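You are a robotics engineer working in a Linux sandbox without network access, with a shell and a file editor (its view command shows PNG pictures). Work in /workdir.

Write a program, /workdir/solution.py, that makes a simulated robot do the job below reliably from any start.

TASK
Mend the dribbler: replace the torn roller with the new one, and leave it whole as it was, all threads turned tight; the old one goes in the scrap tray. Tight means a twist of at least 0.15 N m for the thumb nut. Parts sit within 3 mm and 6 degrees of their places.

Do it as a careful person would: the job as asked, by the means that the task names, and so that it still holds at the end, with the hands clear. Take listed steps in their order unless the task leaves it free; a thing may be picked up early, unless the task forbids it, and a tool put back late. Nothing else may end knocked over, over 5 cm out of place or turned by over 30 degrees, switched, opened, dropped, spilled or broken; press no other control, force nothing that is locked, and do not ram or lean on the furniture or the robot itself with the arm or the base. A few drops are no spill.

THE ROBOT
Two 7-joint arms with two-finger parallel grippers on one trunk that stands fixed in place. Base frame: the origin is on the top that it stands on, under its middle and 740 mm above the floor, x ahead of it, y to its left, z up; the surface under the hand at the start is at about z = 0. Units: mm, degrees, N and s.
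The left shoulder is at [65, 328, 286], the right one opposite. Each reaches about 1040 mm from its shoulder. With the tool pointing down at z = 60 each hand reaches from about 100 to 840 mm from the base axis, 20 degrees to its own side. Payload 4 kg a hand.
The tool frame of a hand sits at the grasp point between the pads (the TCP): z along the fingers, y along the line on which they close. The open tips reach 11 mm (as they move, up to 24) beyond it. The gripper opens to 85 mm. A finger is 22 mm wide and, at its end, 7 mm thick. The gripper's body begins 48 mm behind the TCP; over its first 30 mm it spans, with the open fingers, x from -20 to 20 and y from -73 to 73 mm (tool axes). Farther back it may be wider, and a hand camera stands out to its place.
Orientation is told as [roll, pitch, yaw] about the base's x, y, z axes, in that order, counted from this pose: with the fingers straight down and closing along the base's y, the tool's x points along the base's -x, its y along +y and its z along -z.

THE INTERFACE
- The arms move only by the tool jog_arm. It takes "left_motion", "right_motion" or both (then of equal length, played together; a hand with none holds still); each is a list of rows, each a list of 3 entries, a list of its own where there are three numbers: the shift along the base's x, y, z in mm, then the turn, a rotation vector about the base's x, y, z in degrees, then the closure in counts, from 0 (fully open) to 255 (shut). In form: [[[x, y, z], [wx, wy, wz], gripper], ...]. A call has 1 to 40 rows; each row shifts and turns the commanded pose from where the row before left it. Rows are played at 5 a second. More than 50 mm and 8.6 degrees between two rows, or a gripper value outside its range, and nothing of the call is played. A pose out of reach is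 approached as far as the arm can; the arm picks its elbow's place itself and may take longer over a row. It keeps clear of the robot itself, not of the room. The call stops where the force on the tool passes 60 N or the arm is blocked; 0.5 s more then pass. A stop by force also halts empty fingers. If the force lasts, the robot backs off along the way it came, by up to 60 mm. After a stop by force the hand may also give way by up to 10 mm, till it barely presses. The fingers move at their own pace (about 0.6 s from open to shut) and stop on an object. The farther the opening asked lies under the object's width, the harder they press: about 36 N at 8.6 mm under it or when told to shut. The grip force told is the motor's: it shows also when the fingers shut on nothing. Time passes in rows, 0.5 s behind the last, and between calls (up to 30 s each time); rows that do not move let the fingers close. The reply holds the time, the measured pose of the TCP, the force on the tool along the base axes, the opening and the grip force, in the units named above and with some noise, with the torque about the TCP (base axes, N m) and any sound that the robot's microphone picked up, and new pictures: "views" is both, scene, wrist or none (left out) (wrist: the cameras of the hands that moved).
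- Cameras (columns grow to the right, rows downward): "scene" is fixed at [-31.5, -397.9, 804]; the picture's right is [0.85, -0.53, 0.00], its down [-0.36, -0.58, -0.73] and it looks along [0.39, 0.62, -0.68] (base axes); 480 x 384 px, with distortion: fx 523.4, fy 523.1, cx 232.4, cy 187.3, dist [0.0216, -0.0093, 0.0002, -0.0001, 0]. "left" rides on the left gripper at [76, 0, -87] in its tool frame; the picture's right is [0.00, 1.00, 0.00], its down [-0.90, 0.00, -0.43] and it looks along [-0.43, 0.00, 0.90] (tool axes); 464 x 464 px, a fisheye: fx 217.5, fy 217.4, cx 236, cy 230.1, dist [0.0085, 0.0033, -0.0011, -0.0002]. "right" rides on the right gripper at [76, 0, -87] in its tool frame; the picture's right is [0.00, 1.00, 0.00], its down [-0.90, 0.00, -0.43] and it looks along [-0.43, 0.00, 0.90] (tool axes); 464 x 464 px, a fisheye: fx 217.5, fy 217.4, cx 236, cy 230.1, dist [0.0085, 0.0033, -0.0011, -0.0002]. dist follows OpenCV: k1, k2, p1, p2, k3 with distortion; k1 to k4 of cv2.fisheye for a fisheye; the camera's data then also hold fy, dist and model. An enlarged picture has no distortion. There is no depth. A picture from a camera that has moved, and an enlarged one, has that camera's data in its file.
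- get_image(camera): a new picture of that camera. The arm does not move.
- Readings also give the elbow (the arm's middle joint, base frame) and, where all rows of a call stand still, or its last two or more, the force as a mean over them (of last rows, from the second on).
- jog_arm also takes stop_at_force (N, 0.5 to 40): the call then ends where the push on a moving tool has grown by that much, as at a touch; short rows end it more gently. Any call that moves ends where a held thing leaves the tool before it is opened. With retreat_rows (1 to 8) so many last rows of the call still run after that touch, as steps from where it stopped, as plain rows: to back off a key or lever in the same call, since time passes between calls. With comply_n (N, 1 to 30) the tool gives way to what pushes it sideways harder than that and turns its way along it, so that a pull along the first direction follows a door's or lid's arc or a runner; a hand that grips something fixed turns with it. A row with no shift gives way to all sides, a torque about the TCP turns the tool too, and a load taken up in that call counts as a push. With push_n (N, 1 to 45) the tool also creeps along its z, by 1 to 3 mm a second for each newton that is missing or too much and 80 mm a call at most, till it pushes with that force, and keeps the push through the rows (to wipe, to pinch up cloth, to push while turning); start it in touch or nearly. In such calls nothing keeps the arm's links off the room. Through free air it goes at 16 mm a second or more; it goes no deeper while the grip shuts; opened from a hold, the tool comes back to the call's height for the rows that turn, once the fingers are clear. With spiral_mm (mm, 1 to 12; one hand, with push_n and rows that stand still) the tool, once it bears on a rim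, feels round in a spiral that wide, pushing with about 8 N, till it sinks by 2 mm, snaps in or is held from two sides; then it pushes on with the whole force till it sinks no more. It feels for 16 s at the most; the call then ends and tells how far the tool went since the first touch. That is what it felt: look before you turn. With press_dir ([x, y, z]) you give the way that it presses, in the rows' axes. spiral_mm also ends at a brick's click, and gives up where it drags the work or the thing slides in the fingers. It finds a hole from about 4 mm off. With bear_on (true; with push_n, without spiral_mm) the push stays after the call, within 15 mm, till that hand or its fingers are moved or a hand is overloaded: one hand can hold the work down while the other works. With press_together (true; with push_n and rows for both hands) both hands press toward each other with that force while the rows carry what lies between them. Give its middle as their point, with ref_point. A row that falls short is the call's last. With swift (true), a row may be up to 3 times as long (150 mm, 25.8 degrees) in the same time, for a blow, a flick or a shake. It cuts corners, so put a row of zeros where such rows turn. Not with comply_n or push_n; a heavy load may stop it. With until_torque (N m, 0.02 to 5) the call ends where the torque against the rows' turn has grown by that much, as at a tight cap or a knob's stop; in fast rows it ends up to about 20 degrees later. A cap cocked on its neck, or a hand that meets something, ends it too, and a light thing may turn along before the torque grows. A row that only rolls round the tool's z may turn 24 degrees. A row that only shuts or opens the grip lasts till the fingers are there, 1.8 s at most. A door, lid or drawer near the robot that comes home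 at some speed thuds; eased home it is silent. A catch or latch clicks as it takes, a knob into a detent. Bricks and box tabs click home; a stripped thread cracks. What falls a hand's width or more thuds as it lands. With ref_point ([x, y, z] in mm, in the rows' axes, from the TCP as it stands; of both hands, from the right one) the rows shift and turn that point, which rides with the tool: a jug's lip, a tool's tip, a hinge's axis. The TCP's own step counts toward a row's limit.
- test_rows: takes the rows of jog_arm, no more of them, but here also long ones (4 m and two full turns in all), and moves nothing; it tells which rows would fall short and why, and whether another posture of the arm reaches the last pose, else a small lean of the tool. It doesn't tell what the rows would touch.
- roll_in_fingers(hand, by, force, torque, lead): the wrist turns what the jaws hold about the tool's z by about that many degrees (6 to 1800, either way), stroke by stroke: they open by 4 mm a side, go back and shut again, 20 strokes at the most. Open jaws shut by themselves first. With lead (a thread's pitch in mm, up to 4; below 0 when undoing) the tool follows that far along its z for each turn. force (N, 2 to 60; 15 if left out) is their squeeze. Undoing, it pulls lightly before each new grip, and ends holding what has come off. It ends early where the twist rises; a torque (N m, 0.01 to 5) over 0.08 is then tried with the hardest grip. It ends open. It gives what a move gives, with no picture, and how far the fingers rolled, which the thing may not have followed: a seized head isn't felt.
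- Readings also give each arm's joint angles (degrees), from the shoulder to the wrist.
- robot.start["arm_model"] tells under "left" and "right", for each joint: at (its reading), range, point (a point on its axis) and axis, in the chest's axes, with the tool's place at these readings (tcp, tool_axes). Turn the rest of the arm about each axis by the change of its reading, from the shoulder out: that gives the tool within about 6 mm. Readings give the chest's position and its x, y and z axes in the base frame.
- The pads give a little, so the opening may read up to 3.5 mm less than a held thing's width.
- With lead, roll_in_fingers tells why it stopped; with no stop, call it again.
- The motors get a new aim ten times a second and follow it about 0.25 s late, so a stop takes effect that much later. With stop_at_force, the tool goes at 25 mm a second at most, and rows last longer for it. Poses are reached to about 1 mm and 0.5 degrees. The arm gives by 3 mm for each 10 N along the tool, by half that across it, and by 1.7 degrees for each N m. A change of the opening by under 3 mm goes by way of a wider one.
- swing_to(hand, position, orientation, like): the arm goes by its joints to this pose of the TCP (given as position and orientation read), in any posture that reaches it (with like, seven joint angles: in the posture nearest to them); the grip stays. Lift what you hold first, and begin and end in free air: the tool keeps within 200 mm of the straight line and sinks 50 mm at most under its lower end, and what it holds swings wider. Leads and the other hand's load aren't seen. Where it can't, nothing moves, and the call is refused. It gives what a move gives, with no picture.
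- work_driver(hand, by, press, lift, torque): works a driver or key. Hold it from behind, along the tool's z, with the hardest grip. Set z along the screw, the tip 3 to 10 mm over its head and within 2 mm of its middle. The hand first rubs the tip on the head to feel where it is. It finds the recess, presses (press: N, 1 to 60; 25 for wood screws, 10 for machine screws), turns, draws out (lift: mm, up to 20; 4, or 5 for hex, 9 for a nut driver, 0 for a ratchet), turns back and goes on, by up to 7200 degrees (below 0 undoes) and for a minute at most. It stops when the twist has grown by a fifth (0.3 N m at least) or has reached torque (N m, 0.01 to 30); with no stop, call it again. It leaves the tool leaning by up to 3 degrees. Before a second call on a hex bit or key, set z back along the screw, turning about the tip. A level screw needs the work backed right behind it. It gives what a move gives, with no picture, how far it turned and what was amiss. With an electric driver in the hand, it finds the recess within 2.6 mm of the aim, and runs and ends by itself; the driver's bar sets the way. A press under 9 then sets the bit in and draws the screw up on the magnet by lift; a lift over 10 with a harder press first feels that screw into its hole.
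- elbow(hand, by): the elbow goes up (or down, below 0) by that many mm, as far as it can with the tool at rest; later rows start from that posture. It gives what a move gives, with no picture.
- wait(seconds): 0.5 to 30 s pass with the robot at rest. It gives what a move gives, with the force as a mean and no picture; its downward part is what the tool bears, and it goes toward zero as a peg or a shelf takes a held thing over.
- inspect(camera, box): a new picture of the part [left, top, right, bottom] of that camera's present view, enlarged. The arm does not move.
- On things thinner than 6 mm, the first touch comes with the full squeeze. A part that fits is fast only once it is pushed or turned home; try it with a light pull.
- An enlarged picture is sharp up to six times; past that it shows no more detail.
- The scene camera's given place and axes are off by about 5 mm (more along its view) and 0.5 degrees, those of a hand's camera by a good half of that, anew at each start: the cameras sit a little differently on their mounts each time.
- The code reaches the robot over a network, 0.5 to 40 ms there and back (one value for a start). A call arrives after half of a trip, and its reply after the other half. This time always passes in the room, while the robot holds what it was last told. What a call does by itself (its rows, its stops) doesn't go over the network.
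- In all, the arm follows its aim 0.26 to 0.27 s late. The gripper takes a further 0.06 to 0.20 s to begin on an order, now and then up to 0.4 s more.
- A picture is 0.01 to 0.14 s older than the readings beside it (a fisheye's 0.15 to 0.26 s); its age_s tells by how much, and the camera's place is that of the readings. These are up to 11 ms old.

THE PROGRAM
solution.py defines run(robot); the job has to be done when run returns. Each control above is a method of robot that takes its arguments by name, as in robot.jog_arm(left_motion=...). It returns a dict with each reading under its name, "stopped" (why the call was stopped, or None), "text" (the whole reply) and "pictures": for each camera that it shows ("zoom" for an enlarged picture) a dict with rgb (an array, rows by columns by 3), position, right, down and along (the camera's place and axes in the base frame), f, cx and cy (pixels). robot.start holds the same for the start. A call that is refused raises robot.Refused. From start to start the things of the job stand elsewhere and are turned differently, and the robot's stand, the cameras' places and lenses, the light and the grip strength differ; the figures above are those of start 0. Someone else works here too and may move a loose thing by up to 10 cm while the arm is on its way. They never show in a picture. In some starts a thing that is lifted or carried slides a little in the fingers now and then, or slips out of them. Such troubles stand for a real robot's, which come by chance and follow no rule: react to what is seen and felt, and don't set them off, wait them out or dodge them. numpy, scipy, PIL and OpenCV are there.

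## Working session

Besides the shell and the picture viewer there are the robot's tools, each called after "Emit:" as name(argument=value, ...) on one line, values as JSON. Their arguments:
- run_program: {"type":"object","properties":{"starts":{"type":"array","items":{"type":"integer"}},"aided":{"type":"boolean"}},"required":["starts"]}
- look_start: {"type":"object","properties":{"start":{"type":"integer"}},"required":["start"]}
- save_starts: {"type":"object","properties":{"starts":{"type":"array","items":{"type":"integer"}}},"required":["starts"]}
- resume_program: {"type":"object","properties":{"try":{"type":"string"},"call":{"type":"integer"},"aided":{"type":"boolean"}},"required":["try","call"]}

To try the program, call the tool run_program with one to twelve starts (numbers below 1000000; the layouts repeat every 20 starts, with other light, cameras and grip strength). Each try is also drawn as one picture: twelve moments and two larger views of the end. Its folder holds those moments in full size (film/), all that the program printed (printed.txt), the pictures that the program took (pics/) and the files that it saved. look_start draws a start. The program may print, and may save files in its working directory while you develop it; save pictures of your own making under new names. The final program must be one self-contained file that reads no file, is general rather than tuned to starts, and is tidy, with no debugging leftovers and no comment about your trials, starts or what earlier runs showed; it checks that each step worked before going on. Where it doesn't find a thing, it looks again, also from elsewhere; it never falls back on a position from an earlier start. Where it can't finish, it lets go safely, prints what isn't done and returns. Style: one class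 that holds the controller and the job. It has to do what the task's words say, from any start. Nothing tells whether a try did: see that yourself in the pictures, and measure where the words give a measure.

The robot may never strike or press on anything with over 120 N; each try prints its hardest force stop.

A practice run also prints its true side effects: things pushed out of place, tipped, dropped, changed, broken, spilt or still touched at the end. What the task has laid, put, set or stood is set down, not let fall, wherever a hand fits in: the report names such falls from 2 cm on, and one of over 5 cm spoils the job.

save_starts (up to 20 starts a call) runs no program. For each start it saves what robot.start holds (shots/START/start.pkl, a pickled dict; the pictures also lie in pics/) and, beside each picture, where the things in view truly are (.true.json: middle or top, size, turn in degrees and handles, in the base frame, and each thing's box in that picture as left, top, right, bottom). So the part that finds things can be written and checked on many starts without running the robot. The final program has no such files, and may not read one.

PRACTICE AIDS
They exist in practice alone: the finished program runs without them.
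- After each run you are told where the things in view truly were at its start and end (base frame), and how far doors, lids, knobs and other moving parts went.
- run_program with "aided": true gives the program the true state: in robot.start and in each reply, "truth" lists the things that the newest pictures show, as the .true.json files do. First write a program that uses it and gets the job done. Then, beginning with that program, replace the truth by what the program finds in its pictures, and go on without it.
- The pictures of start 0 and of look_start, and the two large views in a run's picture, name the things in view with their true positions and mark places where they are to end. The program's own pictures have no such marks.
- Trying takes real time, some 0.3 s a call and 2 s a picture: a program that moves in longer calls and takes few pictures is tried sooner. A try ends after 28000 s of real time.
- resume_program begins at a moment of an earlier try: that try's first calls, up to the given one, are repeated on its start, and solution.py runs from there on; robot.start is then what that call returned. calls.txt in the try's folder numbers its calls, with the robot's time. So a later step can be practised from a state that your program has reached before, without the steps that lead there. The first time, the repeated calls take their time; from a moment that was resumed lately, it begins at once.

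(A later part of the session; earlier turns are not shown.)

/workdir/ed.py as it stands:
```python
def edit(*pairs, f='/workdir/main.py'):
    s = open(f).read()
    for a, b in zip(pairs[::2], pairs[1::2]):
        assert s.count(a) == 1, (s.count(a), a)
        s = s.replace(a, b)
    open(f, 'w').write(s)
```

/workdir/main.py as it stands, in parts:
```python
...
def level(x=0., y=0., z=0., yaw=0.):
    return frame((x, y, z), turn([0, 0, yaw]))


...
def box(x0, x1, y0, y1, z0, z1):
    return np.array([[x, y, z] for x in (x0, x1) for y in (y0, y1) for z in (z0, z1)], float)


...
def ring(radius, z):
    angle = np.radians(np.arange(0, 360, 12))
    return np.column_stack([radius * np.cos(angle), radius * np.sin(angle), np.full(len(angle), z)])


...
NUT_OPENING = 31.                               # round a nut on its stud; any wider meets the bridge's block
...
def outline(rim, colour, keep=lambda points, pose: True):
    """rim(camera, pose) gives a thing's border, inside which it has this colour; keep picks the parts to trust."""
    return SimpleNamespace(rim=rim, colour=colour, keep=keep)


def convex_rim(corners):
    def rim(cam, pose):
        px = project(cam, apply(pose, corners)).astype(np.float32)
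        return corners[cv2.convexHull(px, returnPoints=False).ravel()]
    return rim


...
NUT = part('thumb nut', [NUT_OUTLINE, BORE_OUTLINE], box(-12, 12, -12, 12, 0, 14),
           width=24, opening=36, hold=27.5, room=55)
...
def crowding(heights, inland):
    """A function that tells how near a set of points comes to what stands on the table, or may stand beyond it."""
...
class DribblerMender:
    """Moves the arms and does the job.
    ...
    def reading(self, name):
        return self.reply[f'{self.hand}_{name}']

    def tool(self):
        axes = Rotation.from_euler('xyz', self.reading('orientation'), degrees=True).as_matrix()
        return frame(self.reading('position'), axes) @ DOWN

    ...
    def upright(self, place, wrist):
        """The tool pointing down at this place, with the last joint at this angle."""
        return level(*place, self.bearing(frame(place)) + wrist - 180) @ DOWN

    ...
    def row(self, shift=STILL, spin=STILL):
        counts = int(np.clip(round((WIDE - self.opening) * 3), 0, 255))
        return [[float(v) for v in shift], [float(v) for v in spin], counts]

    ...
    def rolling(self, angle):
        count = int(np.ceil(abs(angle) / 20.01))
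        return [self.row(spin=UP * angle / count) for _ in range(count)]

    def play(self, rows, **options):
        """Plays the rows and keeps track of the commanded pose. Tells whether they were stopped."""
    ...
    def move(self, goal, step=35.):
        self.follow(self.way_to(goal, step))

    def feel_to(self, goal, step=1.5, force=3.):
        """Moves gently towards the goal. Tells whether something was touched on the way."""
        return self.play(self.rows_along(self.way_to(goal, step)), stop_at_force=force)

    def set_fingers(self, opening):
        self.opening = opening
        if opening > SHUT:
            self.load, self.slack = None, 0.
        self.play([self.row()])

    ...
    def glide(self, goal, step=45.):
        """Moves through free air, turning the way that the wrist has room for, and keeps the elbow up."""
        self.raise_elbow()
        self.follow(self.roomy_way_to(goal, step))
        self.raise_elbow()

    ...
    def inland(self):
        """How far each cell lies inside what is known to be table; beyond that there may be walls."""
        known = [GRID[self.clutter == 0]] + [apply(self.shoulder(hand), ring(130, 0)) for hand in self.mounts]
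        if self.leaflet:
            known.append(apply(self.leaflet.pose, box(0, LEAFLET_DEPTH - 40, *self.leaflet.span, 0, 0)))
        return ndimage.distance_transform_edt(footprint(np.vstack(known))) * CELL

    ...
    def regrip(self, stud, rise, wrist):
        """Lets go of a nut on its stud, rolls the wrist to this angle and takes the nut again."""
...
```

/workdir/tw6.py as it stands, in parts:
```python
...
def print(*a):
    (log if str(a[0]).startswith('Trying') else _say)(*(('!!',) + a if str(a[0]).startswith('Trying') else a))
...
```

```bash
cd /workdir && cat ed.py && cp main.py main_v7.py && cat > e29.py <<'EOF'
from ed import edit
edit('''        crowded = crowding(ndimage.maximum_filter(np.where(heights > 40, heights + 10, 0), 15) + heights, self.inland())
''','''        tall = ndimage.maximum_filter(np.where(heights > 40, heights + 10, 0), 15)
        crowded = crowding(np.maximum(heights, tall), self.inland())
''')
edit('''    """width: between the pads; opening: to take it; hold: the TCP's height over its origin;
    room: the bare table that it needs round it."""
''','''    """A kind of part, or a way of holding one.

    Its measures are: width, between the pads; opening, of the fingers that take it; room, the bare
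    table that it needs round it; and, for a roller or nut, hold, the TCP's height over its origin.
    """
''')
EOF
python3 e29.py && awk 'length>120 {print FILENAME": "FNR": "length}' main.py; python3 -c "import main; print('ok')"; python3 -m pyflakes main.py 2>&1 | head; cat build.sh; cat tw6.py | head -80
```

```text
def edit(*pairs, f='/workdir/main.py'):
    s = open(f).read()
    for a, b in zip(pairs[::2], pairs[1::2]):
        assert s.count(a) == 1, (s.count(a), a)
        s = s.replace(a, b)
    open(f, 'w').write(s)
main.py: 156: 121
main.py: 332: 121
ok
python3.13: No module named pyflakes
#!/bin/sh
cat main.py dev.py $1 > solution.py

# upset the bridge on purpose, several times per start
_say = print
def print(*a):
    (log if str(a[0]).startswith('Trying') else _say)(*(('!!',) + a if str(a[0]).startswith('Trying') else a))
class TooLong(Exception): pass
def fling(m, rng):
    goal = m.free_place()
    place = goal[:3, 3] * [1, 1, 0] + [0, 0, 95]
    roll = rng.choice([-1, 1])
    base = m.upright(place, 0 if rng.random() < 2 else 0)
    for wrist in rng.permutation([90, -90, 0]):
        base = m.upright(place, wrist)
        tilted = base @ pitched(-85) if (base @ pitched(-85))[2, 0] > 0 else base @ pitched(85)
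        m.carry(base); m.move(base)
        if m.can_visit(tilted) and crowding(m.heights(), m.inland())(apply(tilted, hand_points(50))) < 5: break
    log('FLING', P(tilted))
    m.move(tilted)
    m.set_fingers(50)
    m.play([m.row()] * 3)
    m.move(righted(level(z=80) @ m.aim))
def run(robot):
    m = _S.m = DribblerMender(Proxy(robot))
    rng = np.random.default_rng(int(robot.start['pictures']['right']['rgb'].astype(int).sum()) + SEED)
    seat = None
    try:
        m.persist(m.get_ready); m.persist(m.calibrate)
        for stud in m.studs:
            m.persist(m.take_nut_off, stud)
        seat = m.dribbler @ BRIDGE_SEAT
        m.persist(m.hold, BRIDGE, seat); m.persist(m.clear_away, BRIDGE); m.covered = False
        for k in range(COUNT):
            # take it with the hand leaning back
            keep = globals()['bridge_grasps']
            globals()['bridge_grasps'] = lambda item, pose: [(0, pose @ level(0, 0, 17, yaw) @ pitched(-30) @ level(z=TIP) @ DOWN) for yaw in (0, 180) if item is BRIDGE]
            try:
                m.persist(m.fetch, BRIDGE, seat)
            finally:
                globals()['bridge_grasps'] = keep
            try:
                fling(m, rng)
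            except LookupError as e:
                print('(harness', e, ')')
            n0, tries = _S.n, []
            def again():
                tries.append(1)
                if _S.n - n0 > 250: raise TooLong
                m.hold(BRIDGE, seat)
            try:
                m.persist(again)
                print('OK calls', n0, _S.n, 'tries', len(tries))
                m.persist(m.clear_away, BRIDGE)
            except (RuntimeError, TooLong) as e:
                print('FAILED calls', n0, _S.n, e)
                truth('bridge')
                break
    except Exception:
        print(traceback.format_exc()[-600:])
    m.let_go()
SEED, COUNT = 2, 4
```

```bash
cd /workdir && cat > e30.py <<'EOF'
from ed import edit
edit('''TRAY = np.array([[x * 80, y * 50, z] for x, y in ((1, .8), (.87, 1)) for x in (x, -x) for y in (y, -y) for z in (0, 30)])
''','''TRAY = np.vstack([box(-80, 80, -40, 40, 0, 30), box(-69.6, 69.6, -50, 50, 0, 30)])      # its corners are cut
''')
edit('''NUT_OUTLINE = outline(convex_rim(np.vstack([ring(6.9, 0), ring(11.6, 4), ring(11.6, 14)])), gleaming_brass, clear_on_nut)
''','''NUT_OUTLINE = outline(convex_rim(np.vstack([ring(6.9, 0), ring(11.6, 4), ring(11.6, 14)])),
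                      gleaming_brass, clear_on_nut)
''')
EOF
python3 e30.py && awk 'length>120 {print FILENAME": "FNR": "length}' main.py; python3 - <<'EOF'
import ast,re
src=open('/workdir/main.py').read()
t=ast.parse(src)
names=[]
for n in ast.walk(t):
    if isinstance(n,(ast.FunctionDef,ast.ClassDef)): names.append(n.name)
for n in t.body:
    if isinstance(n,ast.Assign):
        for tg in n.targets:
            for e in ast.walk(tg):
                if isinstance(e,ast.Name): names.append(e.id)
    if isinstance(n,(ast.Import,ast.ImportFrom)):
        for a in n.names: names.append(a.asname or a.name)
for nm in sorted(set(names)):
    c=len(re.findall(r'\b'+re.escape(nm)+r'\b',src))
    if c<2: print('unused',nm)
for a in sorted(set(re.findall(r'self\.(\w+)',src))):
    c=len(re.findall(r'\b'+a+r'\b',src))
    if c<2: print('attr',a)
EOF
./build.sh && wc -l solution.py && cat dev.py | head -120
```

```text
unused __init__
1646 solution.py


# ======================= DEV HARNESS =======================
import pickle, time, traceback
np.set_printoptions(precision=2, suppress=True, linewidth=200)
_LOG = open('log.txt', 'w')
_S = SimpleNamespace(n=0, truth=[], m=None, depth=0, pics=[], clock=0)
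def log(*a):
    _print(' ' * _S.depth, *a, file=_LOG); _LOG.flush()
_print = print
def print(*a):
    _print(f'[{_S.n} t={_S.clock:.0f}]', *a); log('!!', *a)
def P(p):
    if isinstance(p, np.ndarray) and p.shape == (4, 4):
        q = p @ DOWN if p[2, 2] < 0 else p
        return f'{p[:3, 3]} {Rotation.from_matrix(q[:3, :3]).as_euler("xyz", degrees=True)}'
    if isinstance(p, np.ndarray) and p.size > 20: return '[..]'
    if hasattr(p, 'name'): return p.name
    if isinstance(p, tuple): return ' '.join(map(P, p))
    if isinstance(p, (SimpleNamespace, list)) or callable(p): return '.'
    return str(p)
class Proxy:
    def __init__(s, r): s.r = r; s.start = r.start; s.Refused = r.Refused
    def __getattr__(s, name):
        def f(**k):
            r = getattr(s.r, name)(**k); _S.n += 1; m = _S.m; h = m.hand
            if r.get('truth'): _S.truth = r['truth']
            if h + '_position' in r:
                _S.clock = r['clock']
                rows = k.get(h + '_motion', [])
                o = {a: b for a, b in k.items() if 'motion' not in a}
                log(f'#{_S.n} {r["clock"]:.0f} {len(rows)}r', o or '', r[h + '_position'], r[h + '_orientation'], 'F', r.get(h + '_mean force', r[h + '_contact_force']), 'M', r[h + '_moment'], 'w', r[h + '_gripper_width'], 'j7', r[h + '_joint angles'][6], 'ez', round(r[h + '_elbow'][2]), (r['stopped'] or '')[:110])
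                extra = [l for l in r['text'].split('\n') if l and not l.startswith(('left_', 'right_', 'chest', 'clock')) and 'truth' not in l[:10]]
                extra = [l for l in extra if any(w in l.lower() for w in ('sound', 'thud', 'click', 'crack', 'hear', 'spiral', 'sank', 'short', 'reach'))]
                if extra: log('   >>', ' | '.join(extra)[:300])
            else:
                log(f'#{_S.n}', name, k if name != 'test_rows' else r['text'][:150].replace('\n', ' '))
            return r
        return f
def truth(*names):
    for t in _S.truth:
        if any(n in t['name'] for n in names): log('   TRUTH', t['name'], t.get('centre'), t.get('yaw'), t.get('tilt'))
def _wrap(name, after=None):
    f = getattr(DribblerMender, name)
    def g(self, *a, **k):
        log('>', name, *map(P, a)); _S.depth += 1
        try:
            r = f(self, *a, **k)
            if r is not None and name not in ('survey',): log('=', P(r))
            if after: after(self, r, *a)
            return r
        finally: _S.depth -= 1
    setattr(DribblerMender, name, g)
def _keep(name):
    f = getattr(DribblerMender, name)
    def g(self, *a):
        cam = f(self, *a)
        _S.pics.append((_S.n, {k: v for k, v in vars(cam).items() if k != 'rgb'} | {'hidden': None if cam.hidden is None else np.packbits(cam.hidden)},
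                        dict(tool=self.tool(), held=self.held, load=self.load and self.load.name, dribbler=self.dribbler, truth=_S.truth, mount=self.mounts[self.hand])))
        pickle.dump(_S.pics, open('pics.pkl', 'wb'))
        return cam
    setattr(DribblerMender, name, g)
_keep('look'); _keep('look_close')
_fit = fit
def fit(scene, spread, reaches=(24, 12, 6, 3)):
    x, q = _fit(scene, spread, reaches); log('   fit', x, round(q, 2)); return x, q
for _n in ('stand_aside', 'survey', 'plan_grasp', 'take', 'fetch', 'find', 'pick_up', 'carry', 'change_to', 'look_down_on', 'look_round', 'lay', 'park', 'unscrew', 'put_nut_on', 'bears_twist', 'screw_on', 'straddle', 'start_thread', 'nut_is_down', 'free_place', 'scrap_torn_roller', 'bring_over', 'check_seated', 'seat_new_roller', 'seat_bridge', 'spot_part', 'let_go'):
    if hasattr(DribblerMender, _n): _wrap(_n)
_wrap('calibrate', lambda m, r: (log('dribbler', P(m.dribbler), 'mount', m.mounts[m.hand][:3, 3]), truth('bridge')))
_wrap('locate', lambda m, r, item, *a: truth(item.name))
_wrap('measure_load', lambda m, r: (log('held', P(m.held), 'world', P(m.tool() @ m.held)), truth(m.load.name)))
def run(robot):
    m = _S.m = DribblerMender(Proxy(robot))
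    if 'TWEAK' in globals(): TWEAK(m)
    try:
        m.mend()
    except Exception:
        print(traceback.format_exc())
    print('end')
```

```bash
cd /workdir && cp main.py solution.py
```

```text
(no output)
```

Emit:
run_program(starts=[32,33,34,35,36,37,38,39,40,41,42,43])

```text
start 32: the program ran to its end; ended at 724 s after 378 calls; force stops 0; side effects: none; picture: runs/035_start32/film.png
truly, at the start (base frame, mm): new roller middle [493.0, -122.0, 9.0], turned 166.0 degrees; bearing bridge middle [361.0, -134.0, 58.0], turned -45.0 degrees; thumb nut middle [337.0, -93.0, 62.0], turned -45.0 degrees; thumb nut middle [402.0, -158.0, 62.0], turned -45.0 degrees; torn roller middle [353.0, -142.0, 40.0], turned -45.0 degrees; scrap top [587.0, -240.0, 4.0], turned -45.0 degrees; leaflet middle [469.0, 117.0, 133.0], turned -44.0 degrees; roller rest middle [453.0, -311.0, 6.0], turned -45.0 degrees; scrap tray middle [587.0, -240.0, 15.0], turned -45.0 degrees
truly, at the end (base frame, mm): new roller middle [352.0, -142.0, 40.0], turned -45.0 degrees; bearing bridge middle [360.0, -134.0, 58.0], turned -45.0 degrees; thumb nut middle [337.0, -93.0, 62.0], turned -66.0 degrees; thumb nut middle [402.0, -158.0, 62.0], turned 177.0 degrees; torn roller middle [585.0, -243.0, 13.0], turned -45.0 degrees; scrap top [587.0, -240.0, 4.0], turned -45.0 degrees; leaflet middle [469.0, 117.0, 133.0], turned -44.0 degrees; roller rest middle [453.0, -311.0, 6.0], turned -45.0 degrees; scrap tray middle [587.0, -240.0, 15.0], turned -45.0 degrees
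The dribbler is mended.

start 33: the program ran to its end; ended at 768 s after 413 calls; force stops 0; side effects: none; picture: runs/035_start33/film.png
truly, at the start (base frame, mm): new roller middle [326.0, -30.0, 9.0], turned -179.0 degrees; bearing bridge middle [360.0, 100.0, 58.0], turned -90.0 degrees; thumb nut middle [372.0, 146.0, 62.0], turned -90.0 degrees; thumb nut middle [372.0, 54.0, 62.0], turned -90.0 degrees; torn roller middle [349.0, 100.0, 40.0], turned -90.0 degrees; scrap top [445.0, -135.0, 4.0], turned -90.0 degrees; leaflet middle [585.0, 185.0, 133.0], turned -85.0 degrees; scrap tray middle [445.0, -135.0, 15.0], turned -90.0 degrees; roller rest middle [300.0, -90.0, 6.0], turned -90.0 degrees
truly, at the end (base frame, mm): new roller middle [349.0, 101.0, 40.0], turned -90.0 degrees; bearing bridge middle [361.0, 100.0, 58.0], turned -90.0 degrees; thumb nut middle [372.0, 146.0, 62.0], turned -123.0 degrees; thumb nut middle [372.0, 54.0, 62.0], turned -137.0 degrees; torn roller middle [447.0, -134.0, 13.0], turned -90.0 degrees; scrap top [445.0, -135.0, 4.0], turned -90.0 degrees; leaflet middle [585.0, 185.0, 133.0], turned -85.0 degrees; roller rest middle [300.0, -90.0, 6.0], turned -90.0 degrees; scrap tray middle [445.0, -135.0, 15.0], turned -90.0 degrees
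The dribbler is mended.

start 34: the program ran to its end; ended at 735 s after 382 calls; force stops 0; side effects: none; picture: runs/035_start34/film.png
truly, at the start (base frame, mm): new roller middle [200.0, -131.0, 9.0], turned -42.0 degrees; bearing bridge middle [360.0, 100.0, 58.0], turned -90.0 degrees; thumb nut middle [372.0, 146.0, 62.0], turned -90.0 degrees; thumb nut middle [372.0, 54.0, 62.0], turned -90.0 degrees; torn roller middle [349.0, 100.0, 40.0], turned -90.0 degrees; scrap top [445.0, -135.0, 4.0], turned -90.0 degrees; leaflet middle [534.0, 188.0, 133.0], turned -80.0 degrees; roller rest middle [300.0, -90.0, 6.0], turned -90.0 degrees; scrap tray middle [445.0, -135.0, 15.0], turned -90.0 degrees
truly, at the end (base frame, mm): new roller middle [349.0, 100.0, 40.0], turned -90.0 degrees; bearing bridge middle [361.0, 99.0, 58.0], turned -90.0 degrees; thumb nut middle [372.0, 146.0, 62.0], turned -124.0 degrees; thumb nut middle [372.0, 54.0, 62.0], turned -138.0 degrees; torn roller middle [442.0, -134.0, 13.0], turned -90.0 degrees; scrap top [445.0, -135.0, 4.0], turned -90.0 degrees; leaflet middle [534.0, 188.0, 133.0], turned -80.0 degrees; roller rest middle [300.0, -90.0, 6.0], turned -90.0 degrees; scrap tray middle [445.0, -135.0, 15.0], turned -90.0 degrees
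The dribbler is mended.

start 35: the program ran to its end; ended at 697 s after 369 calls; force stops 0; side effects: none; picture: runs/035_start35/film.png
truly, at the start (base frame, mm): new roller middle [179.0, 10.0, 9.0], turned -148.0 degrees; bearing bridge middle [360.0, 100.0, 58.0], turned -90.0 degrees; thumb nut middle [372.0, 146.0, 62.0], turned -90.0 degrees; thumb nut middle [372.0, 54.0, 62.0], turned -90.0 degrees; torn roller middle [349.0, 100.0, 40.0], turned -90.0 degrees; scrap top [445.0, -135.0, 4.0], turned -90.0 degrees; leaflet middle [578.0, 297.0, 133.0], turned -89.0 degrees; scrap tray middle [445.0, -135.0, 15.0], turned -90.0 degrees; roller rest middle [300.0, -90.0, 6.0], turned -90.0 degrees
truly, at the end (base frame, mm): new roller middle [349.0, 101.0, 40.0], turned -90.0 degrees; bearing bridge middle [359.0, 100.0, 58.0], turned -90.0 degrees; thumb nut middle [372.0, 146.0, 62.0], turned -131.0 degrees; thumb nut middle [372.0, 54.0, 62.0], turned -110.0 degrees; torn roller middle [445.0, -136.0, 13.0], turned -90.0 degrees; scrap top [445.0, -135.0, 4.0], turned -90.0 degrees; leaflet middle [578.0, 297.0, 133.0], turned -89.0 degrees; roller rest middle [300.0, -90.0, 6.0], turned -90.0 degrees; scrap tray middle [445.0, -135.0, 15.0], turned -90.0 degrees
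Trying again: the bridge slipped out of the fingers.
The dribbler is mended.

start 36: the program ran to its end; ended at 746 s after 408 calls; force stops 0; side effects: none; picture: runs/035_start36/film.png
truly, at the start (base frame, mm): new roller middle [395.0, -17.0, 9.0], turned -176.0 degrees; bearing bridge middle [360.0, 100.0, 58.0], turned -90.0 degrees; thumb nut middle [372.0, 146.0, 62.0], turned -90.0 degrees; thumb nut middle [372.0, 54.0, 62.0], turned -90.0 degrees; scrap top [445.0, -135.0, 4.0], turned -90.0 degrees; leaflet middle [621.0, 119.0, 133.0], turned -90.0 degrees; roller rest middle [300.0, -90.0, 6.0], turned -90.0 degrees; scrap tray middle [445.0, -135.0, 15.0], turned -90.0 degrees
truly, at the end (base frame, mm): new roller middle [350.0, 101.0, 40.0], turned -90.0 degrees; bearing bridge middle [359.0, 100.0, 58.0], turned -90.0 degrees; thumb nut middle [372.0, 146.0, 62.0], turned -122.0 degrees; thumb nut middle [372.0, 54.0, 62.0], turned -103.0 degrees; torn roller middle [441.0, -135.0, 13.0], turned -90.0 degrees; scrap top [445.0, -135.0, 4.0], turned -90.0 degrees; leaflet middle [621.0, 119.0, 133.0], turned -90.0 degrees; roller rest middle [300.0, -90.0, 6.0], turned -90.0 degrees; scrap tray middle [445.0, -135.0, 15.0], turned -90.0 degrees
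Trying again: the thumb nut has moved.
The dribbler is mended.

start 37: the program ran to its end; ended at 685 s after 372 calls; force stops 0; side effects: none; picture: runs/035_start37/film.png
truly, at the start (base frame, mm): new roller middle [395.0, 148.0, 9.0], turned -101.0 degrees; bearing bridge middle [310.0, 50.0, 58.0], turned -90.0 degrees; thumb nut middle [322.0, 96.0, 62.0], turned -90.0 degrees; thumb nut middle [322.0, 4.0, 62.0], turned -90.0 degrees; torn roller middle [299.0, 50.0, 40.0], turned -90.0 degrees; scrap top [395.0, -185.0, 4.0], turned -90.0 degrees; scrap tray middle [395.0, -185.0, 15.0], turned -90.0 degrees; leaflet middle [543.0, 123.0, 133.0], turned -91.0 degrees; roller rest middle [250.0, -140.0, 6.0], turned -90.0 degrees
truly, at the end (base frame, mm): new roller middle [299.0, 51.0, 40.0], turned -90.0 degrees; bearing bridge middle [310.0, 51.0, 58.0], turned -90.0 degrees; thumb nut middle [322.0, 96.0, 62.0], turned 96.0 degrees; thumb nut middle [322.0, 4.0, 62.0], turned -148.0 degrees; torn roller middle [393.0, -185.0, 13.0], turned -90.0 degrees; scrap top [395.0, -185.0, 4.0], turned -90.0 degrees; leaflet middle [543.0, 123.0, 133.0], turned -91.0 degrees; roller rest middle [250.0, -140.0, 6.0], turned -90.0 degrees; scrap tray middle [395.0, -185.0, 15.0], turned -90.0 degrees
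The dribbler is mended.

start 38: the program ran to its end; ended at 850 s after 454 calls; force stops 0; side effects: none; picture: runs/035_start38/film.png
truly, at the start (base frame, mm): new roller middle [169.0, -132.0, 9.0], turned 106.0 degrees; bearing bridge middle [360.0, 100.0, 58.0], turned -90.0 degrees; thumb nut middle [372.0, 146.0, 62.0], turned -90.0 degrees; thumb nut middle [372.0, 54.0, 62.0], turned -90.0 degrees; torn roller middle [349.0, 100.0, 40.0], turned -90.0 degrees; scrap top [445.0, -135.0, 4.0], turned -90.0 degrees; leaflet middle [567.0, 242.0, 133.0], turned -97.0 degrees; scrap tray middle [445.0, -135.0, 15.0], turned -90.0 degrees; roller rest middle [300.0, -90.0, 6.0], turned -90.0 degrees
truly, at the end (base frame, mm): new roller middle [349.0, 101.0, 40.0], turned -90.0 degrees; bearing bridge middle [360.0, 99.0, 58.0], turned -91.0 degrees; thumb nut middle [372.0, 146.0, 62.0], turned -122.0 degrees; thumb nut middle [372.0, 54.0, 62.0], turned -106.0 degrees; torn roller middle [446.0, -134.0, 13.0], turned -90.0 degrees; scrap top [445.0, -135.0, 4.0], turned -90.0 degrees; leaflet middle [567.0, 242.0, 133.0], turned -97.0 degrees; roller rest middle [300.0, -90.0, 6.0], turned -90.0 degrees; scrap tray middle [445.0, -135.0, 15.0], turned -90.0 degrees
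Trying again: the thumb nut slipped out of the fingers.
Trying again: the thumb nut has moved.
The dribbler is mended.

start 39: the program ran to its end; ended at 766 s after 388 calls; force stops 0; side effects: none; picture: runs/035_start39/film.png
truly, at the start (base frame, mm): new roller middle [335.0, 178.0, 18.0], turned 162.0 degrees; bearing bridge middle [360.0, 100.0, 58.0], turned -90.0 degrees; thumb nut middle [372.0, 146.0, 62.0], turned -90.0 degrees; thumb nut middle [372.0, 54.0, 62.0], turned -90.0 degrees; scrap top [445.0, -135.0, 4.0], turned -90.0 degrees; leaflet middle [549.0, 276.0, 133.0], turned -80.0 degrees; roller rest middle [300.0, -90.0, 6.0], turned -90.0 degrees; scrap tray middle [445.0, -135.0, 15.0], turned -90.0 degrees
truly, at the end (base frame, mm): new roller middle [349.0, 100.0, 40.0], turned -90.0 degrees; bearing bridge middle [360.0, 99.0, 58.0], turned -91.0 degrees; thumb nut middle [372.0, 146.0, 62.0], turned 111.0 degrees; thumb nut middle [372.0, 54.0, 62.0], turned -140.0 degrees; torn roller middle [446.0, -135.0, 13.0], turned -90.0 degrees; scrap top [445.0, -135.0, 4.0], turned -90.0 degrees; leaflet middle [549.0, 276.0, 133.0], turned -80.0 degrees; roller rest middle [300.0, -90.0, 6.0], turned -90.0 degrees; scrap tray middle [445.0, -135.0, 15.0], turned -90.0 degrees
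The dribbler is mended.

start 40: the program ran to its end; ended at 718 s after 378 calls; force stops 0; side effects: none; picture: runs/035_start40/film.png
truly, at the start (base frame, mm): new roller middle [471.0, 82.0, 9.0], turned 40.0 degrees; bearing bridge middle [360.0, 100.0, 58.0], turned -90.0 degrees; thumb nut middle [372.0, 146.0, 62.0], turned -90.0 degrees; thumb nut middle [372.0, 54.0, 62.0], turned -90.0 degrees; torn roller middle [349.0, 100.0, 40.0], turned -90.0 degrees; scrap top [445.0, -135.0, 4.0], turned -90.0 degrees; leaflet middle [612.0, 300.0, 133.0], turned -91.0 degrees; roller rest middle [300.0, -90.0, 6.0], turned -90.0 degrees; scrap tray middle [445.0, -135.0, 15.0], turned -90.0 degrees
truly, at the end (base frame, mm): new roller middle [349.0, 100.0, 40.0], turned -90.0 degrees; bearing bridge middle [359.0, 101.0, 58.0], turned -90.0 degrees; thumb nut middle [372.0, 146.0, 62.0], turned 114.0 degrees; thumb nut middle [372.0, 54.0, 62.0], turned -110.0 degrees; torn roller middle [441.0, -135.0, 13.0], turned -90.0 degrees; scrap top [445.0, -135.0, 4.0], turned -90.0 degrees; leaflet middle [612.0, 300.0, 133.0], turned -91.0 degrees; roller rest middle [300.0, -90.0, 6.0], turned -90.0 degrees; scrap tray middle [445.0, -135.0, 15.0], turned -90.0 degrees
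The dribbler is mended.

start 41: the program ran to its end; ended at 702 s after 366 calls; force stops 0; side effects: none; picture: runs/035_start41/film.png
truly, at the start (base frame, mm): new roller middle [228.0, 89.0, 9.0], turned 142.0 degrees; bearing bridge middle [360.0, 100.0, 58.0], turned -90.0 degrees; thumb nut middle [372.0, 146.0, 62.0], turned -90.0 degrees; thumb nut middle [372.0, 54.0, 62.0], turned -90.0 degrees; torn roller middle [349.0, 100.0, 40.0], turned -90.0 degrees; scrap top [445.0, -135.0, 4.0], turned -90.0 degrees; leaflet middle [560.0, 250.0, 133.0], turned -98.0 degrees; scrap tray middle [445.0, -135.0, 15.0], turned -90.0 degrees; roller rest middle [183.0, -25.0, 6.0], turned -99.0 degrees
truly, at the end (base frame, mm): new roller middle [349.0, 101.0, 40.0], turned -90.0 degrees; bearing bridge middle [359.0, 100.0, 58.0], turned -90.0 degrees; thumb nut middle [372.0, 146.0, 62.0], turned -124.0 degrees; thumb nut middle [372.0, 54.0, 62.0], turned -123.0 degrees; torn roller middle [443.0, -135.0, 13.0], turned -90.0 degrees; scrap top [445.0, -135.0, 4.0], turned -90.0 degrees; leaflet middle [560.0, 250.0, 133.0], turned -98.0 degrees; roller rest middle [183.0, -25.0, 6.0], turned -99.0 degrees; scrap tray middle [445.0, -135.0, 15.0], turned -90.0 degrees
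The dribbler is mended.

start 42: the program ran to its end; ended at 870 s after 493 calls; force stops 0; side effects: none; picture: runs/035_start42/film.png
truly, at the start (base frame, mm): new roller middle [382.0, 10.0, 9.0], turned 153.0 degrees; bearing bridge middle [325.0, -99.0, 58.0], turned -45.0 degrees; thumb nut middle [301.0, -58.0, 62.0], turned -45.0 degrees; thumb nut middle [366.0, -123.0, 62.0], turned -45.0 degrees; torn roller middle [318.0, -107.0, 40.0], turned -45.0 degrees; scrap top [552.0, -205.0, 4.0], turned -45.0 degrees; leaflet middle [424.0, 151.0, 133.0], turned -51.0 degrees; roller rest middle [417.0, -276.0, 6.0], turned -45.0 degrees; scrap tray middle [552.0, -205.0, 15.0], turned -45.0 degrees
truly, at the end (base frame, mm): new roller middle [317.0, -106.0, 40.0], turned -45.0 degrees; bearing bridge middle [325.0, -100.0, 58.0], turned -45.0 degrees; thumb nut middle [301.0, -58.0, 62.0], turned 161.0 degrees; thumb nut middle [366.0, -123.0, 62.0], turned -174.0 degrees; torn roller middle [553.0, -204.0, 13.0], turned -45.0 degrees; scrap top [552.0, -205.0, 4.0], turned -45.0 degrees; leaflet middle [424.0, 151.0, 133.0], turned -51.0 degrees; roller rest middle [417.0, -276.0, 6.0], turned -45.0 degrees; scrap tray middle [552.0, -205.0, 15.0], turned -45.0 degrees
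Trying again: the bridge has moved.
Trying again: the thumb nut slipped out of the fingers.
The dribbler is mended.

start 43: the program ran to its end; ended at 737 s after 394 calls; force stops 0; side effects: none; picture: runs/035_start43/film.png
truly, at the start (base frame, mm): new roller middle [425.0, 90.0, 9.0], turned -101.0 degrees; bearing bridge middle [360.0, 100.0, 58.0], turned -90.0 degrees; thumb nut middle [372.0, 146.0, 62.0], turned -90.0 degrees; thumb nut middle [372.0, 54.0, 62.0], turned -90.0 degrees; torn roller middle [349.0, 100.0, 40.0], turned -90.0 degrees; scrap top [445.0, -135.0, 4.0], turned -90.0 degrees; leaflet middle [586.0, 189.0, 133.0], turned -83.0 degrees; roller rest middle [300.0, -90.0, 6.0], turned -90.0 degrees; scrap tray middle [445.0, -135.0, 15.0], turned -90.0 degrees
truly, at the end (base frame, mm): new roller middle [349.0, 101.0, 40.0], turned -90.0 degrees; bearing bridge middle [361.0, 99.0, 58.0], turned -90.0 degrees; thumb nut middle [372.0, 146.0, 62.0], turned -131.0 degrees; thumb nut middle [372.0, 54.0, 62.0], turned -138.0 degrees; scrap top [445.0, -135.0, 4.0], turned -90.0 degrees; leaflet middle [586.0, 189.0, 133.0], turned -83.0 degrees; roller rest middle [300.0, -90.0, 6.0], turned -90.0 degrees; scrap tray middle [445.0, -135.0, 15.0], turned -90.0 degrees
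The dribbler is mended.
```

View /workdir/runs/035_start42/film.png

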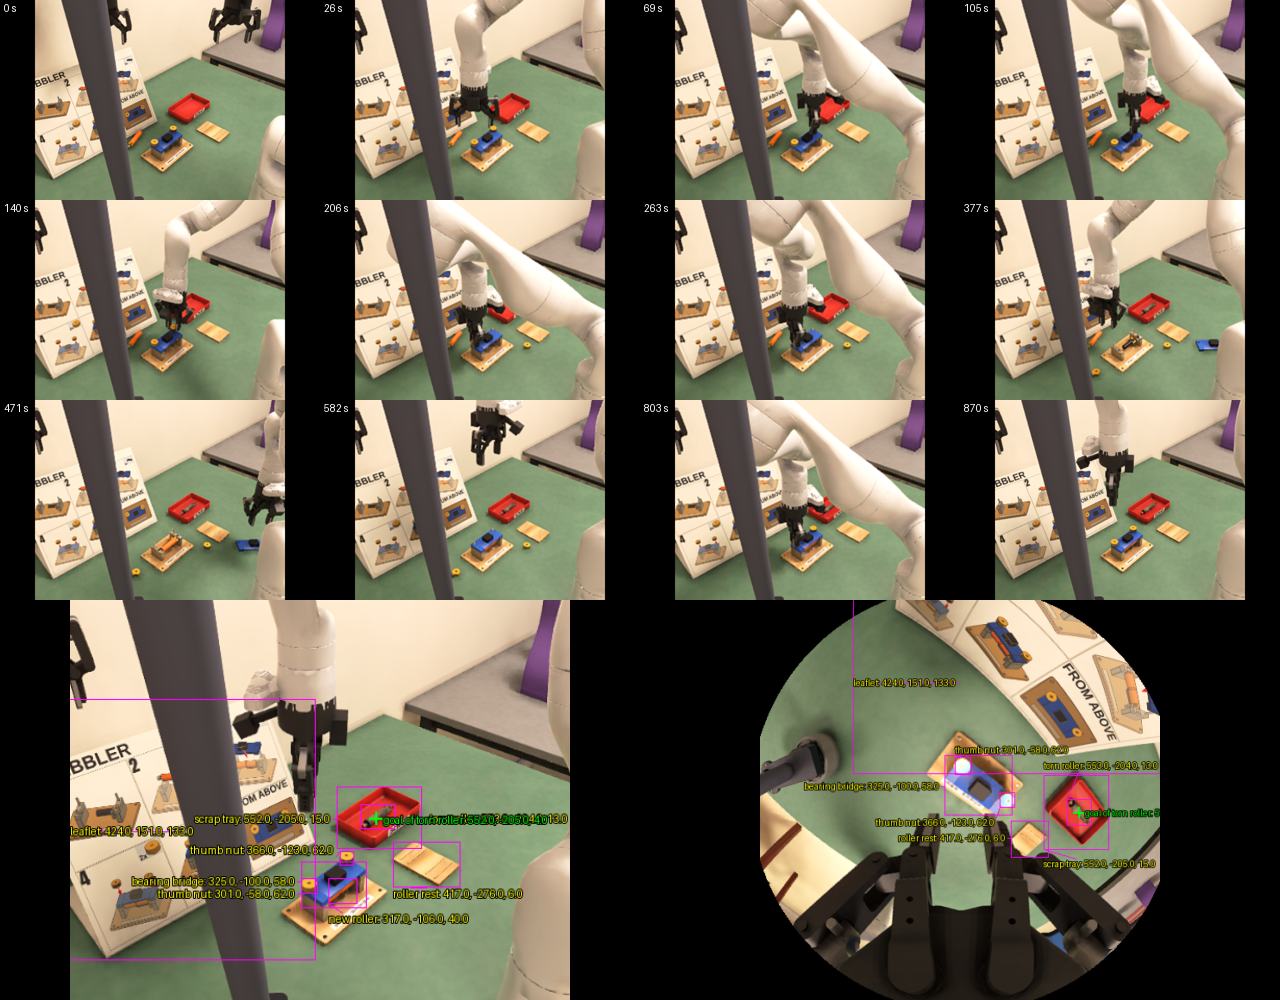

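```bash
cd /workdir && ls runs/035_start42 runs/035_start42/film && tail -30 runs/035_start42/calls.txt | cut -c1-220
```

```text
runs/035_start42:
calls.txt
film
film.png
pics
printed.txt
solution.py

runs/035_start42/film:
00_0s.png
01_26s.png
02_69s.png
03_105s.png
04_140s.png
05_206s.png
06_263s.png
07_377s.png
08_471s.png
09_582s.png
10_803s.png
11_870s.png
464 802.5 s jog_arm
465 806.7 s jog_arm
466 807.7 s jog_arm
467 811.0 s jog_arm
468 815.8 s jog_arm
469 817.0 s jog_arm
470 820.3 s jog_arm
471 825.3 s jog_arm
472 826.3 s jog_arm
473 829.6 s jog_arm
474 834.9 s jog_arm
475 836.0 s jog_arm
476 839.4 s jog_arm
477 843.5 s jog_arm
478 844.7 s jog_arm
479 848.2 s jog_arm
480 853.0 s jog_arm
481 854.2 s jog_arm
482 855.4 s jog_arm
483 857.7 s jog_arm
484 858.6 s jog_arm
485 859.6 s jog_arm
486 860.5 s jog_arm
487 861.4 s jog_arm
488 862.6 s jog_arm
489 863.7 s jog_arm
490 866.0 s jog_arm
491 867.1 s jog_arm
492 868.3 s jog_arm
493 869.8 s jog_arm
```

```bash
cd /workdir && cat > chk.py <<'EOF'

def run(robot):
    m = DribblerMender(robot)
    m.hand, m.opening = 'right', NUT_OPENING
    m.aim = m.tool()
    for x, y in STUD_XY:
        stud = SimpleNamespace(seat=level(x, y, 55), has_nut=True)
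        m.glide(m.upright([x, y, 150], 0))
        m.feel_to(m.upright([x, y, 55 + NUT.hold + 7], 0), 5, 4)
        m.regrip(stud, 0, 40)
        tw = []
        for _ in range(30):
            m.play(m.rolling(-.7) + [m.row()] * 2)
            tw.append(m.reading('moment')[2])
            if np.mean(tw[-3:]) > .17:
                break
        print('twists', np.round(tw, 2).tolist())
        m.set_fingers(NUT_OPENING)
        m.move(level(z=70) @ m.aim)
    robot.get_image(camera='right')
STUD_XY = [(372, 54), (372, 146)]
EOF
cat main.py chk.py > solution.py; tail -1 runs/035_start39/calls.txt; tail -1 runs/035_start40/calls.txt; tail -1 runs/035_start38/calls.txt
```

```text
388 765.6 s jog_arm
378 718.2 s jog_arm
454 849.8 s jog_arm
```

Emit:
resume_program(try="035_start39", call=388)

```text
start 39: the program ran to its end; ended at 803 s after 26 calls; force stops 0; side effects: none; picture: runs/036_start39/film.png
truly, at the start (base frame, mm): new roller middle [335.0, 178.0, 18.0], turned 162.0 degrees; bearing bridge middle [360.0, 100.0, 58.0], turned -90.0 degrees; thumb nut middle [372.0, 146.0, 62.0], turned -90.0 degrees; thumb nut middle [372.0, 54.0, 62.0], turned -90.0 degrees; scrap top [445.0, -135.0, 4.0], turned -90.0 degrees; leaflet middle [549.0, 276.0, 133.0], turned -80.0 degrees; roller rest middle [300.0, -90.0, 6.0], turned -90.0 degrees; scrap tray middle [445.0, -135.0, 15.0], turned -90.0 degrees
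truly, at the end (base frame, mm): new roller middle [349.0, 100.0, 40.0], turned -90.0 degrees; bearing bridge middle [360.0, 99.0, 58.0], turned -91.0 degrees; thumb nut middle [372.0, 146.0, 62.0], turned 111.0 degrees; thumb nut middle [372.0, 54.0, 62.0], turned -138.0 degrees; torn roller middle [446.0, -135.0, 13.0], turned -90.0 degrees; scrap top [445.0, -135.0, 4.0], turned -90.0 degrees; leaflet middle [549.0, 276.0, 133.0], turned -80.0 degrees; roller rest middle [300.0, -90.0, 6.0], turned -90.0 degrees; scrap tray middle [445.0, -135.0, 15.0], turned -90.0 degrees
twists [0.09, 0.07, 0.07, 0.07, 0.18, 0.12, 0.14, 0.19, 0.11, 0.22]
twists [0.09, 0.19, 0.31]
```

Emit:
resume_program(try="035_start38", call=454)

```text
start 38: the program crashed; ended at 942 s after 7 calls; force stops 2, the hardest at 62 N; side effects: none; picture: runs/037_start38/film.png
truly, at the start (base frame, mm): new roller middle [169.0, -132.0, 9.0], turned 106.0 degrees; bearing bridge middle [360.0, 100.0, 58.0], turned -90.0 degrees; thumb nut middle [372.0, 146.0, 62.0], turned -90.0 degrees; thumb nut middle [372.0, 54.0, 62.0], turned -90.0 degrees; torn roller middle [349.0, 100.0, 40.0], turned -90.0 degrees; scrap top [445.0, -135.0, 4.0], turned -90.0 degrees; leaflet middle [567.0, 242.0, 133.0], turned -97.0 degrees; scrap tray middle [445.0, -135.0, 15.0], turned -90.0 degrees; roller rest middle [300.0, -90.0, 6.0], turned -90.0 degrees
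truly, at the end (base frame, mm): new roller middle [169.0, -132.0, 9.0], turned 106.0 degrees; bearing bridge middle [361.0, 100.0, 58.0], turned -90.0 degrees; thumb nut middle [372.0, 146.0, 67.0], turned -108.0 degrees; thumb nut middle [234.0, 16.0, 12.0], turned -155.0 degrees; torn roller middle [349.0, 100.0, 40.0], turned -90.0 degrees; scrap top [445.0, -135.0, 4.0], turned -90.0 degrees; roller rest middle [300.0, -90.0, 6.0], turned -90.0 degrees; scrap tray middle [445.0, -135.0, 15.0], turned -90.0 degrees; leaflet middle [596.0, 244.0, 133.0], turned -91.0 degrees
Traceback (most recent call last):
  File "solution.py", line 1577, in run
    m.regrip(stud, 0, 40)
    ~~~~~~~~^^^^^^^^^^^^^
  File "solution.py", line 1347, in regrip
    raise LookupError('the thumb nut is not on its stud')
LookupError: the thumb nut is not on its stud
```

```bash
cd /workdir && tail -1 runs/035_start43/calls.txt; cat runs/037_start38/printed.txt | head; head -3 runs/037_start38/calls.txt; ls runs/037_start38/film
```

```text
394 737.4 s jog_arm
Traceback (most recent call last):
  File "solution.py", line 1577, in run
    m.regrip(stud, 0, 40)
    ~~~~~~~~^^^^^^^^^^^^^
  File "solution.py", line 1347, in regrip
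    raise LookupError('the thumb nut is not on its stud')
1 0.1 s get_image
2 0.3 s get_image
3 2.4 s jog_arm
00_0s.png
01_36s.png
02_66s.png
03_119s.png
04_153s.png
05_222s.png
06_285s.png
07_397s.png
08_510s.png
09_707s.png
10_834s.png
11_942s.png
```

Emit:
resume_program(try="035_start40", call=378)

```text
start 40: the program ran to its end; ended at 752 s after 24 calls; force stops 0; side effects: none; picture: runs/038_start40/film.png
truly, at the start (base frame, mm): new roller middle [471.0, 82.0, 9.0], turned 40.0 degrees; bearing bridge middle [360.0, 100.0, 58.0], turned -90.0 degrees; thumb nut middle [372.0, 146.0, 62.0], turned -90.0 degrees; thumb nut middle [372.0, 54.0, 62.0], turned -90.0 degrees; torn roller middle [349.0, 100.0, 40.0], turned -90.0 degrees; scrap top [445.0, -135.0, 4.0], turned -90.0 degrees; leaflet middle [612.0, 300.0, 133.0], turned -91.0 degrees; roller rest middle [300.0, -90.0, 6.0], turned -90.0 degrees; scrap tray middle [445.0, -135.0, 15.0], turned -90.0 degrees
truly, at the end (base frame, mm): new roller middle [349.0, 100.0, 40.0], turned -90.0 degrees; bearing bridge middle [359.0, 100.0, 58.0], turned -90.0 degrees; thumb nut middle [372.0, 146.0, 62.0], turned 115.0 degrees; thumb nut middle [372.0, 54.0, 62.0], turned -107.0 degrees; torn roller middle [449.0, -136.0, 13.0], turned -90.0 degrees; scrap top [445.0, -135.0, 4.0], turned -90.0 degrees; roller rest middle [300.0, -90.0, 6.0], turned -90.0 degrees; leaflet middle [612.0, 300.0, 133.0], turned -91.0 degrees; scrap tray middle [445.0, -135.0, 15.0], turned -90.0 degrees
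twists [0.07, 0.04, 0.15, 0.17, 0.13, 0.17, 0.17, 0.14, 0.25]
twists [0.17, 0.18]
```

Emit:
resume_program(try="035_start43", call=394)

```text
start 43: the program ran to its end; ended at 770 s after 26 calls; force stops 0; side effects: none; picture: runs/039_start43/film.png
truly, at the start (base frame, mm): new roller middle [425.0, 90.0, 9.0], turned -101.0 degrees; bearing bridge middle [360.0, 100.0, 58.0], turned -90.0 degrees; thumb nut middle [372.0, 146.0, 62.0], turned -90.0 degrees; thumb nut middle [372.0, 54.0, 62.0], turned -90.0 degrees; torn roller middle [349.0, 100.0, 40.0], turned -90.0 degrees; scrap top [445.0, -135.0, 4.0], turned -90.0 degrees; leaflet middle [586.0, 189.0, 133.0], turned -83.0 degrees; roller rest middle [300.0, -90.0, 6.0], turned -90.0 degrees; scrap tray middle [445.0, -135.0, 15.0], turned -90.0 degrees
truly, at the end (base frame, mm): new roller middle [349.0, 101.0, 40.0], turned -90.0 degrees; bearing bridge middle [360.0, 101.0, 58.0], turned -89.0 degrees; thumb nut middle [372.0, 146.0, 62.0], turned -131.0 degrees; thumb nut middle [372.0, 54.0, 62.0], turned -138.0 degrees; torn roller middle [447.0, -134.0, 13.0], turned -90.0 degrees; scrap top [445.0, -135.0, 4.0], turned -90.0 degrees; leaflet middle [586.0, 189.0, 133.0], turned -83.0 degrees; roller rest middle [300.0, -90.0, 6.0], turned -90.0 degrees; scrap tray middle [445.0, -135.0, 15.0], turned -90.0 degrees
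twists [0.11, 0.16, 0.11, 0.12, 0.12, 0.2, 0.25]
twists [0.13, 0.17, 0.03, 0.25, 0.19, 0.17]
```

```bash
cd /workdir && ./build.sh
```

```text
(no output)
```

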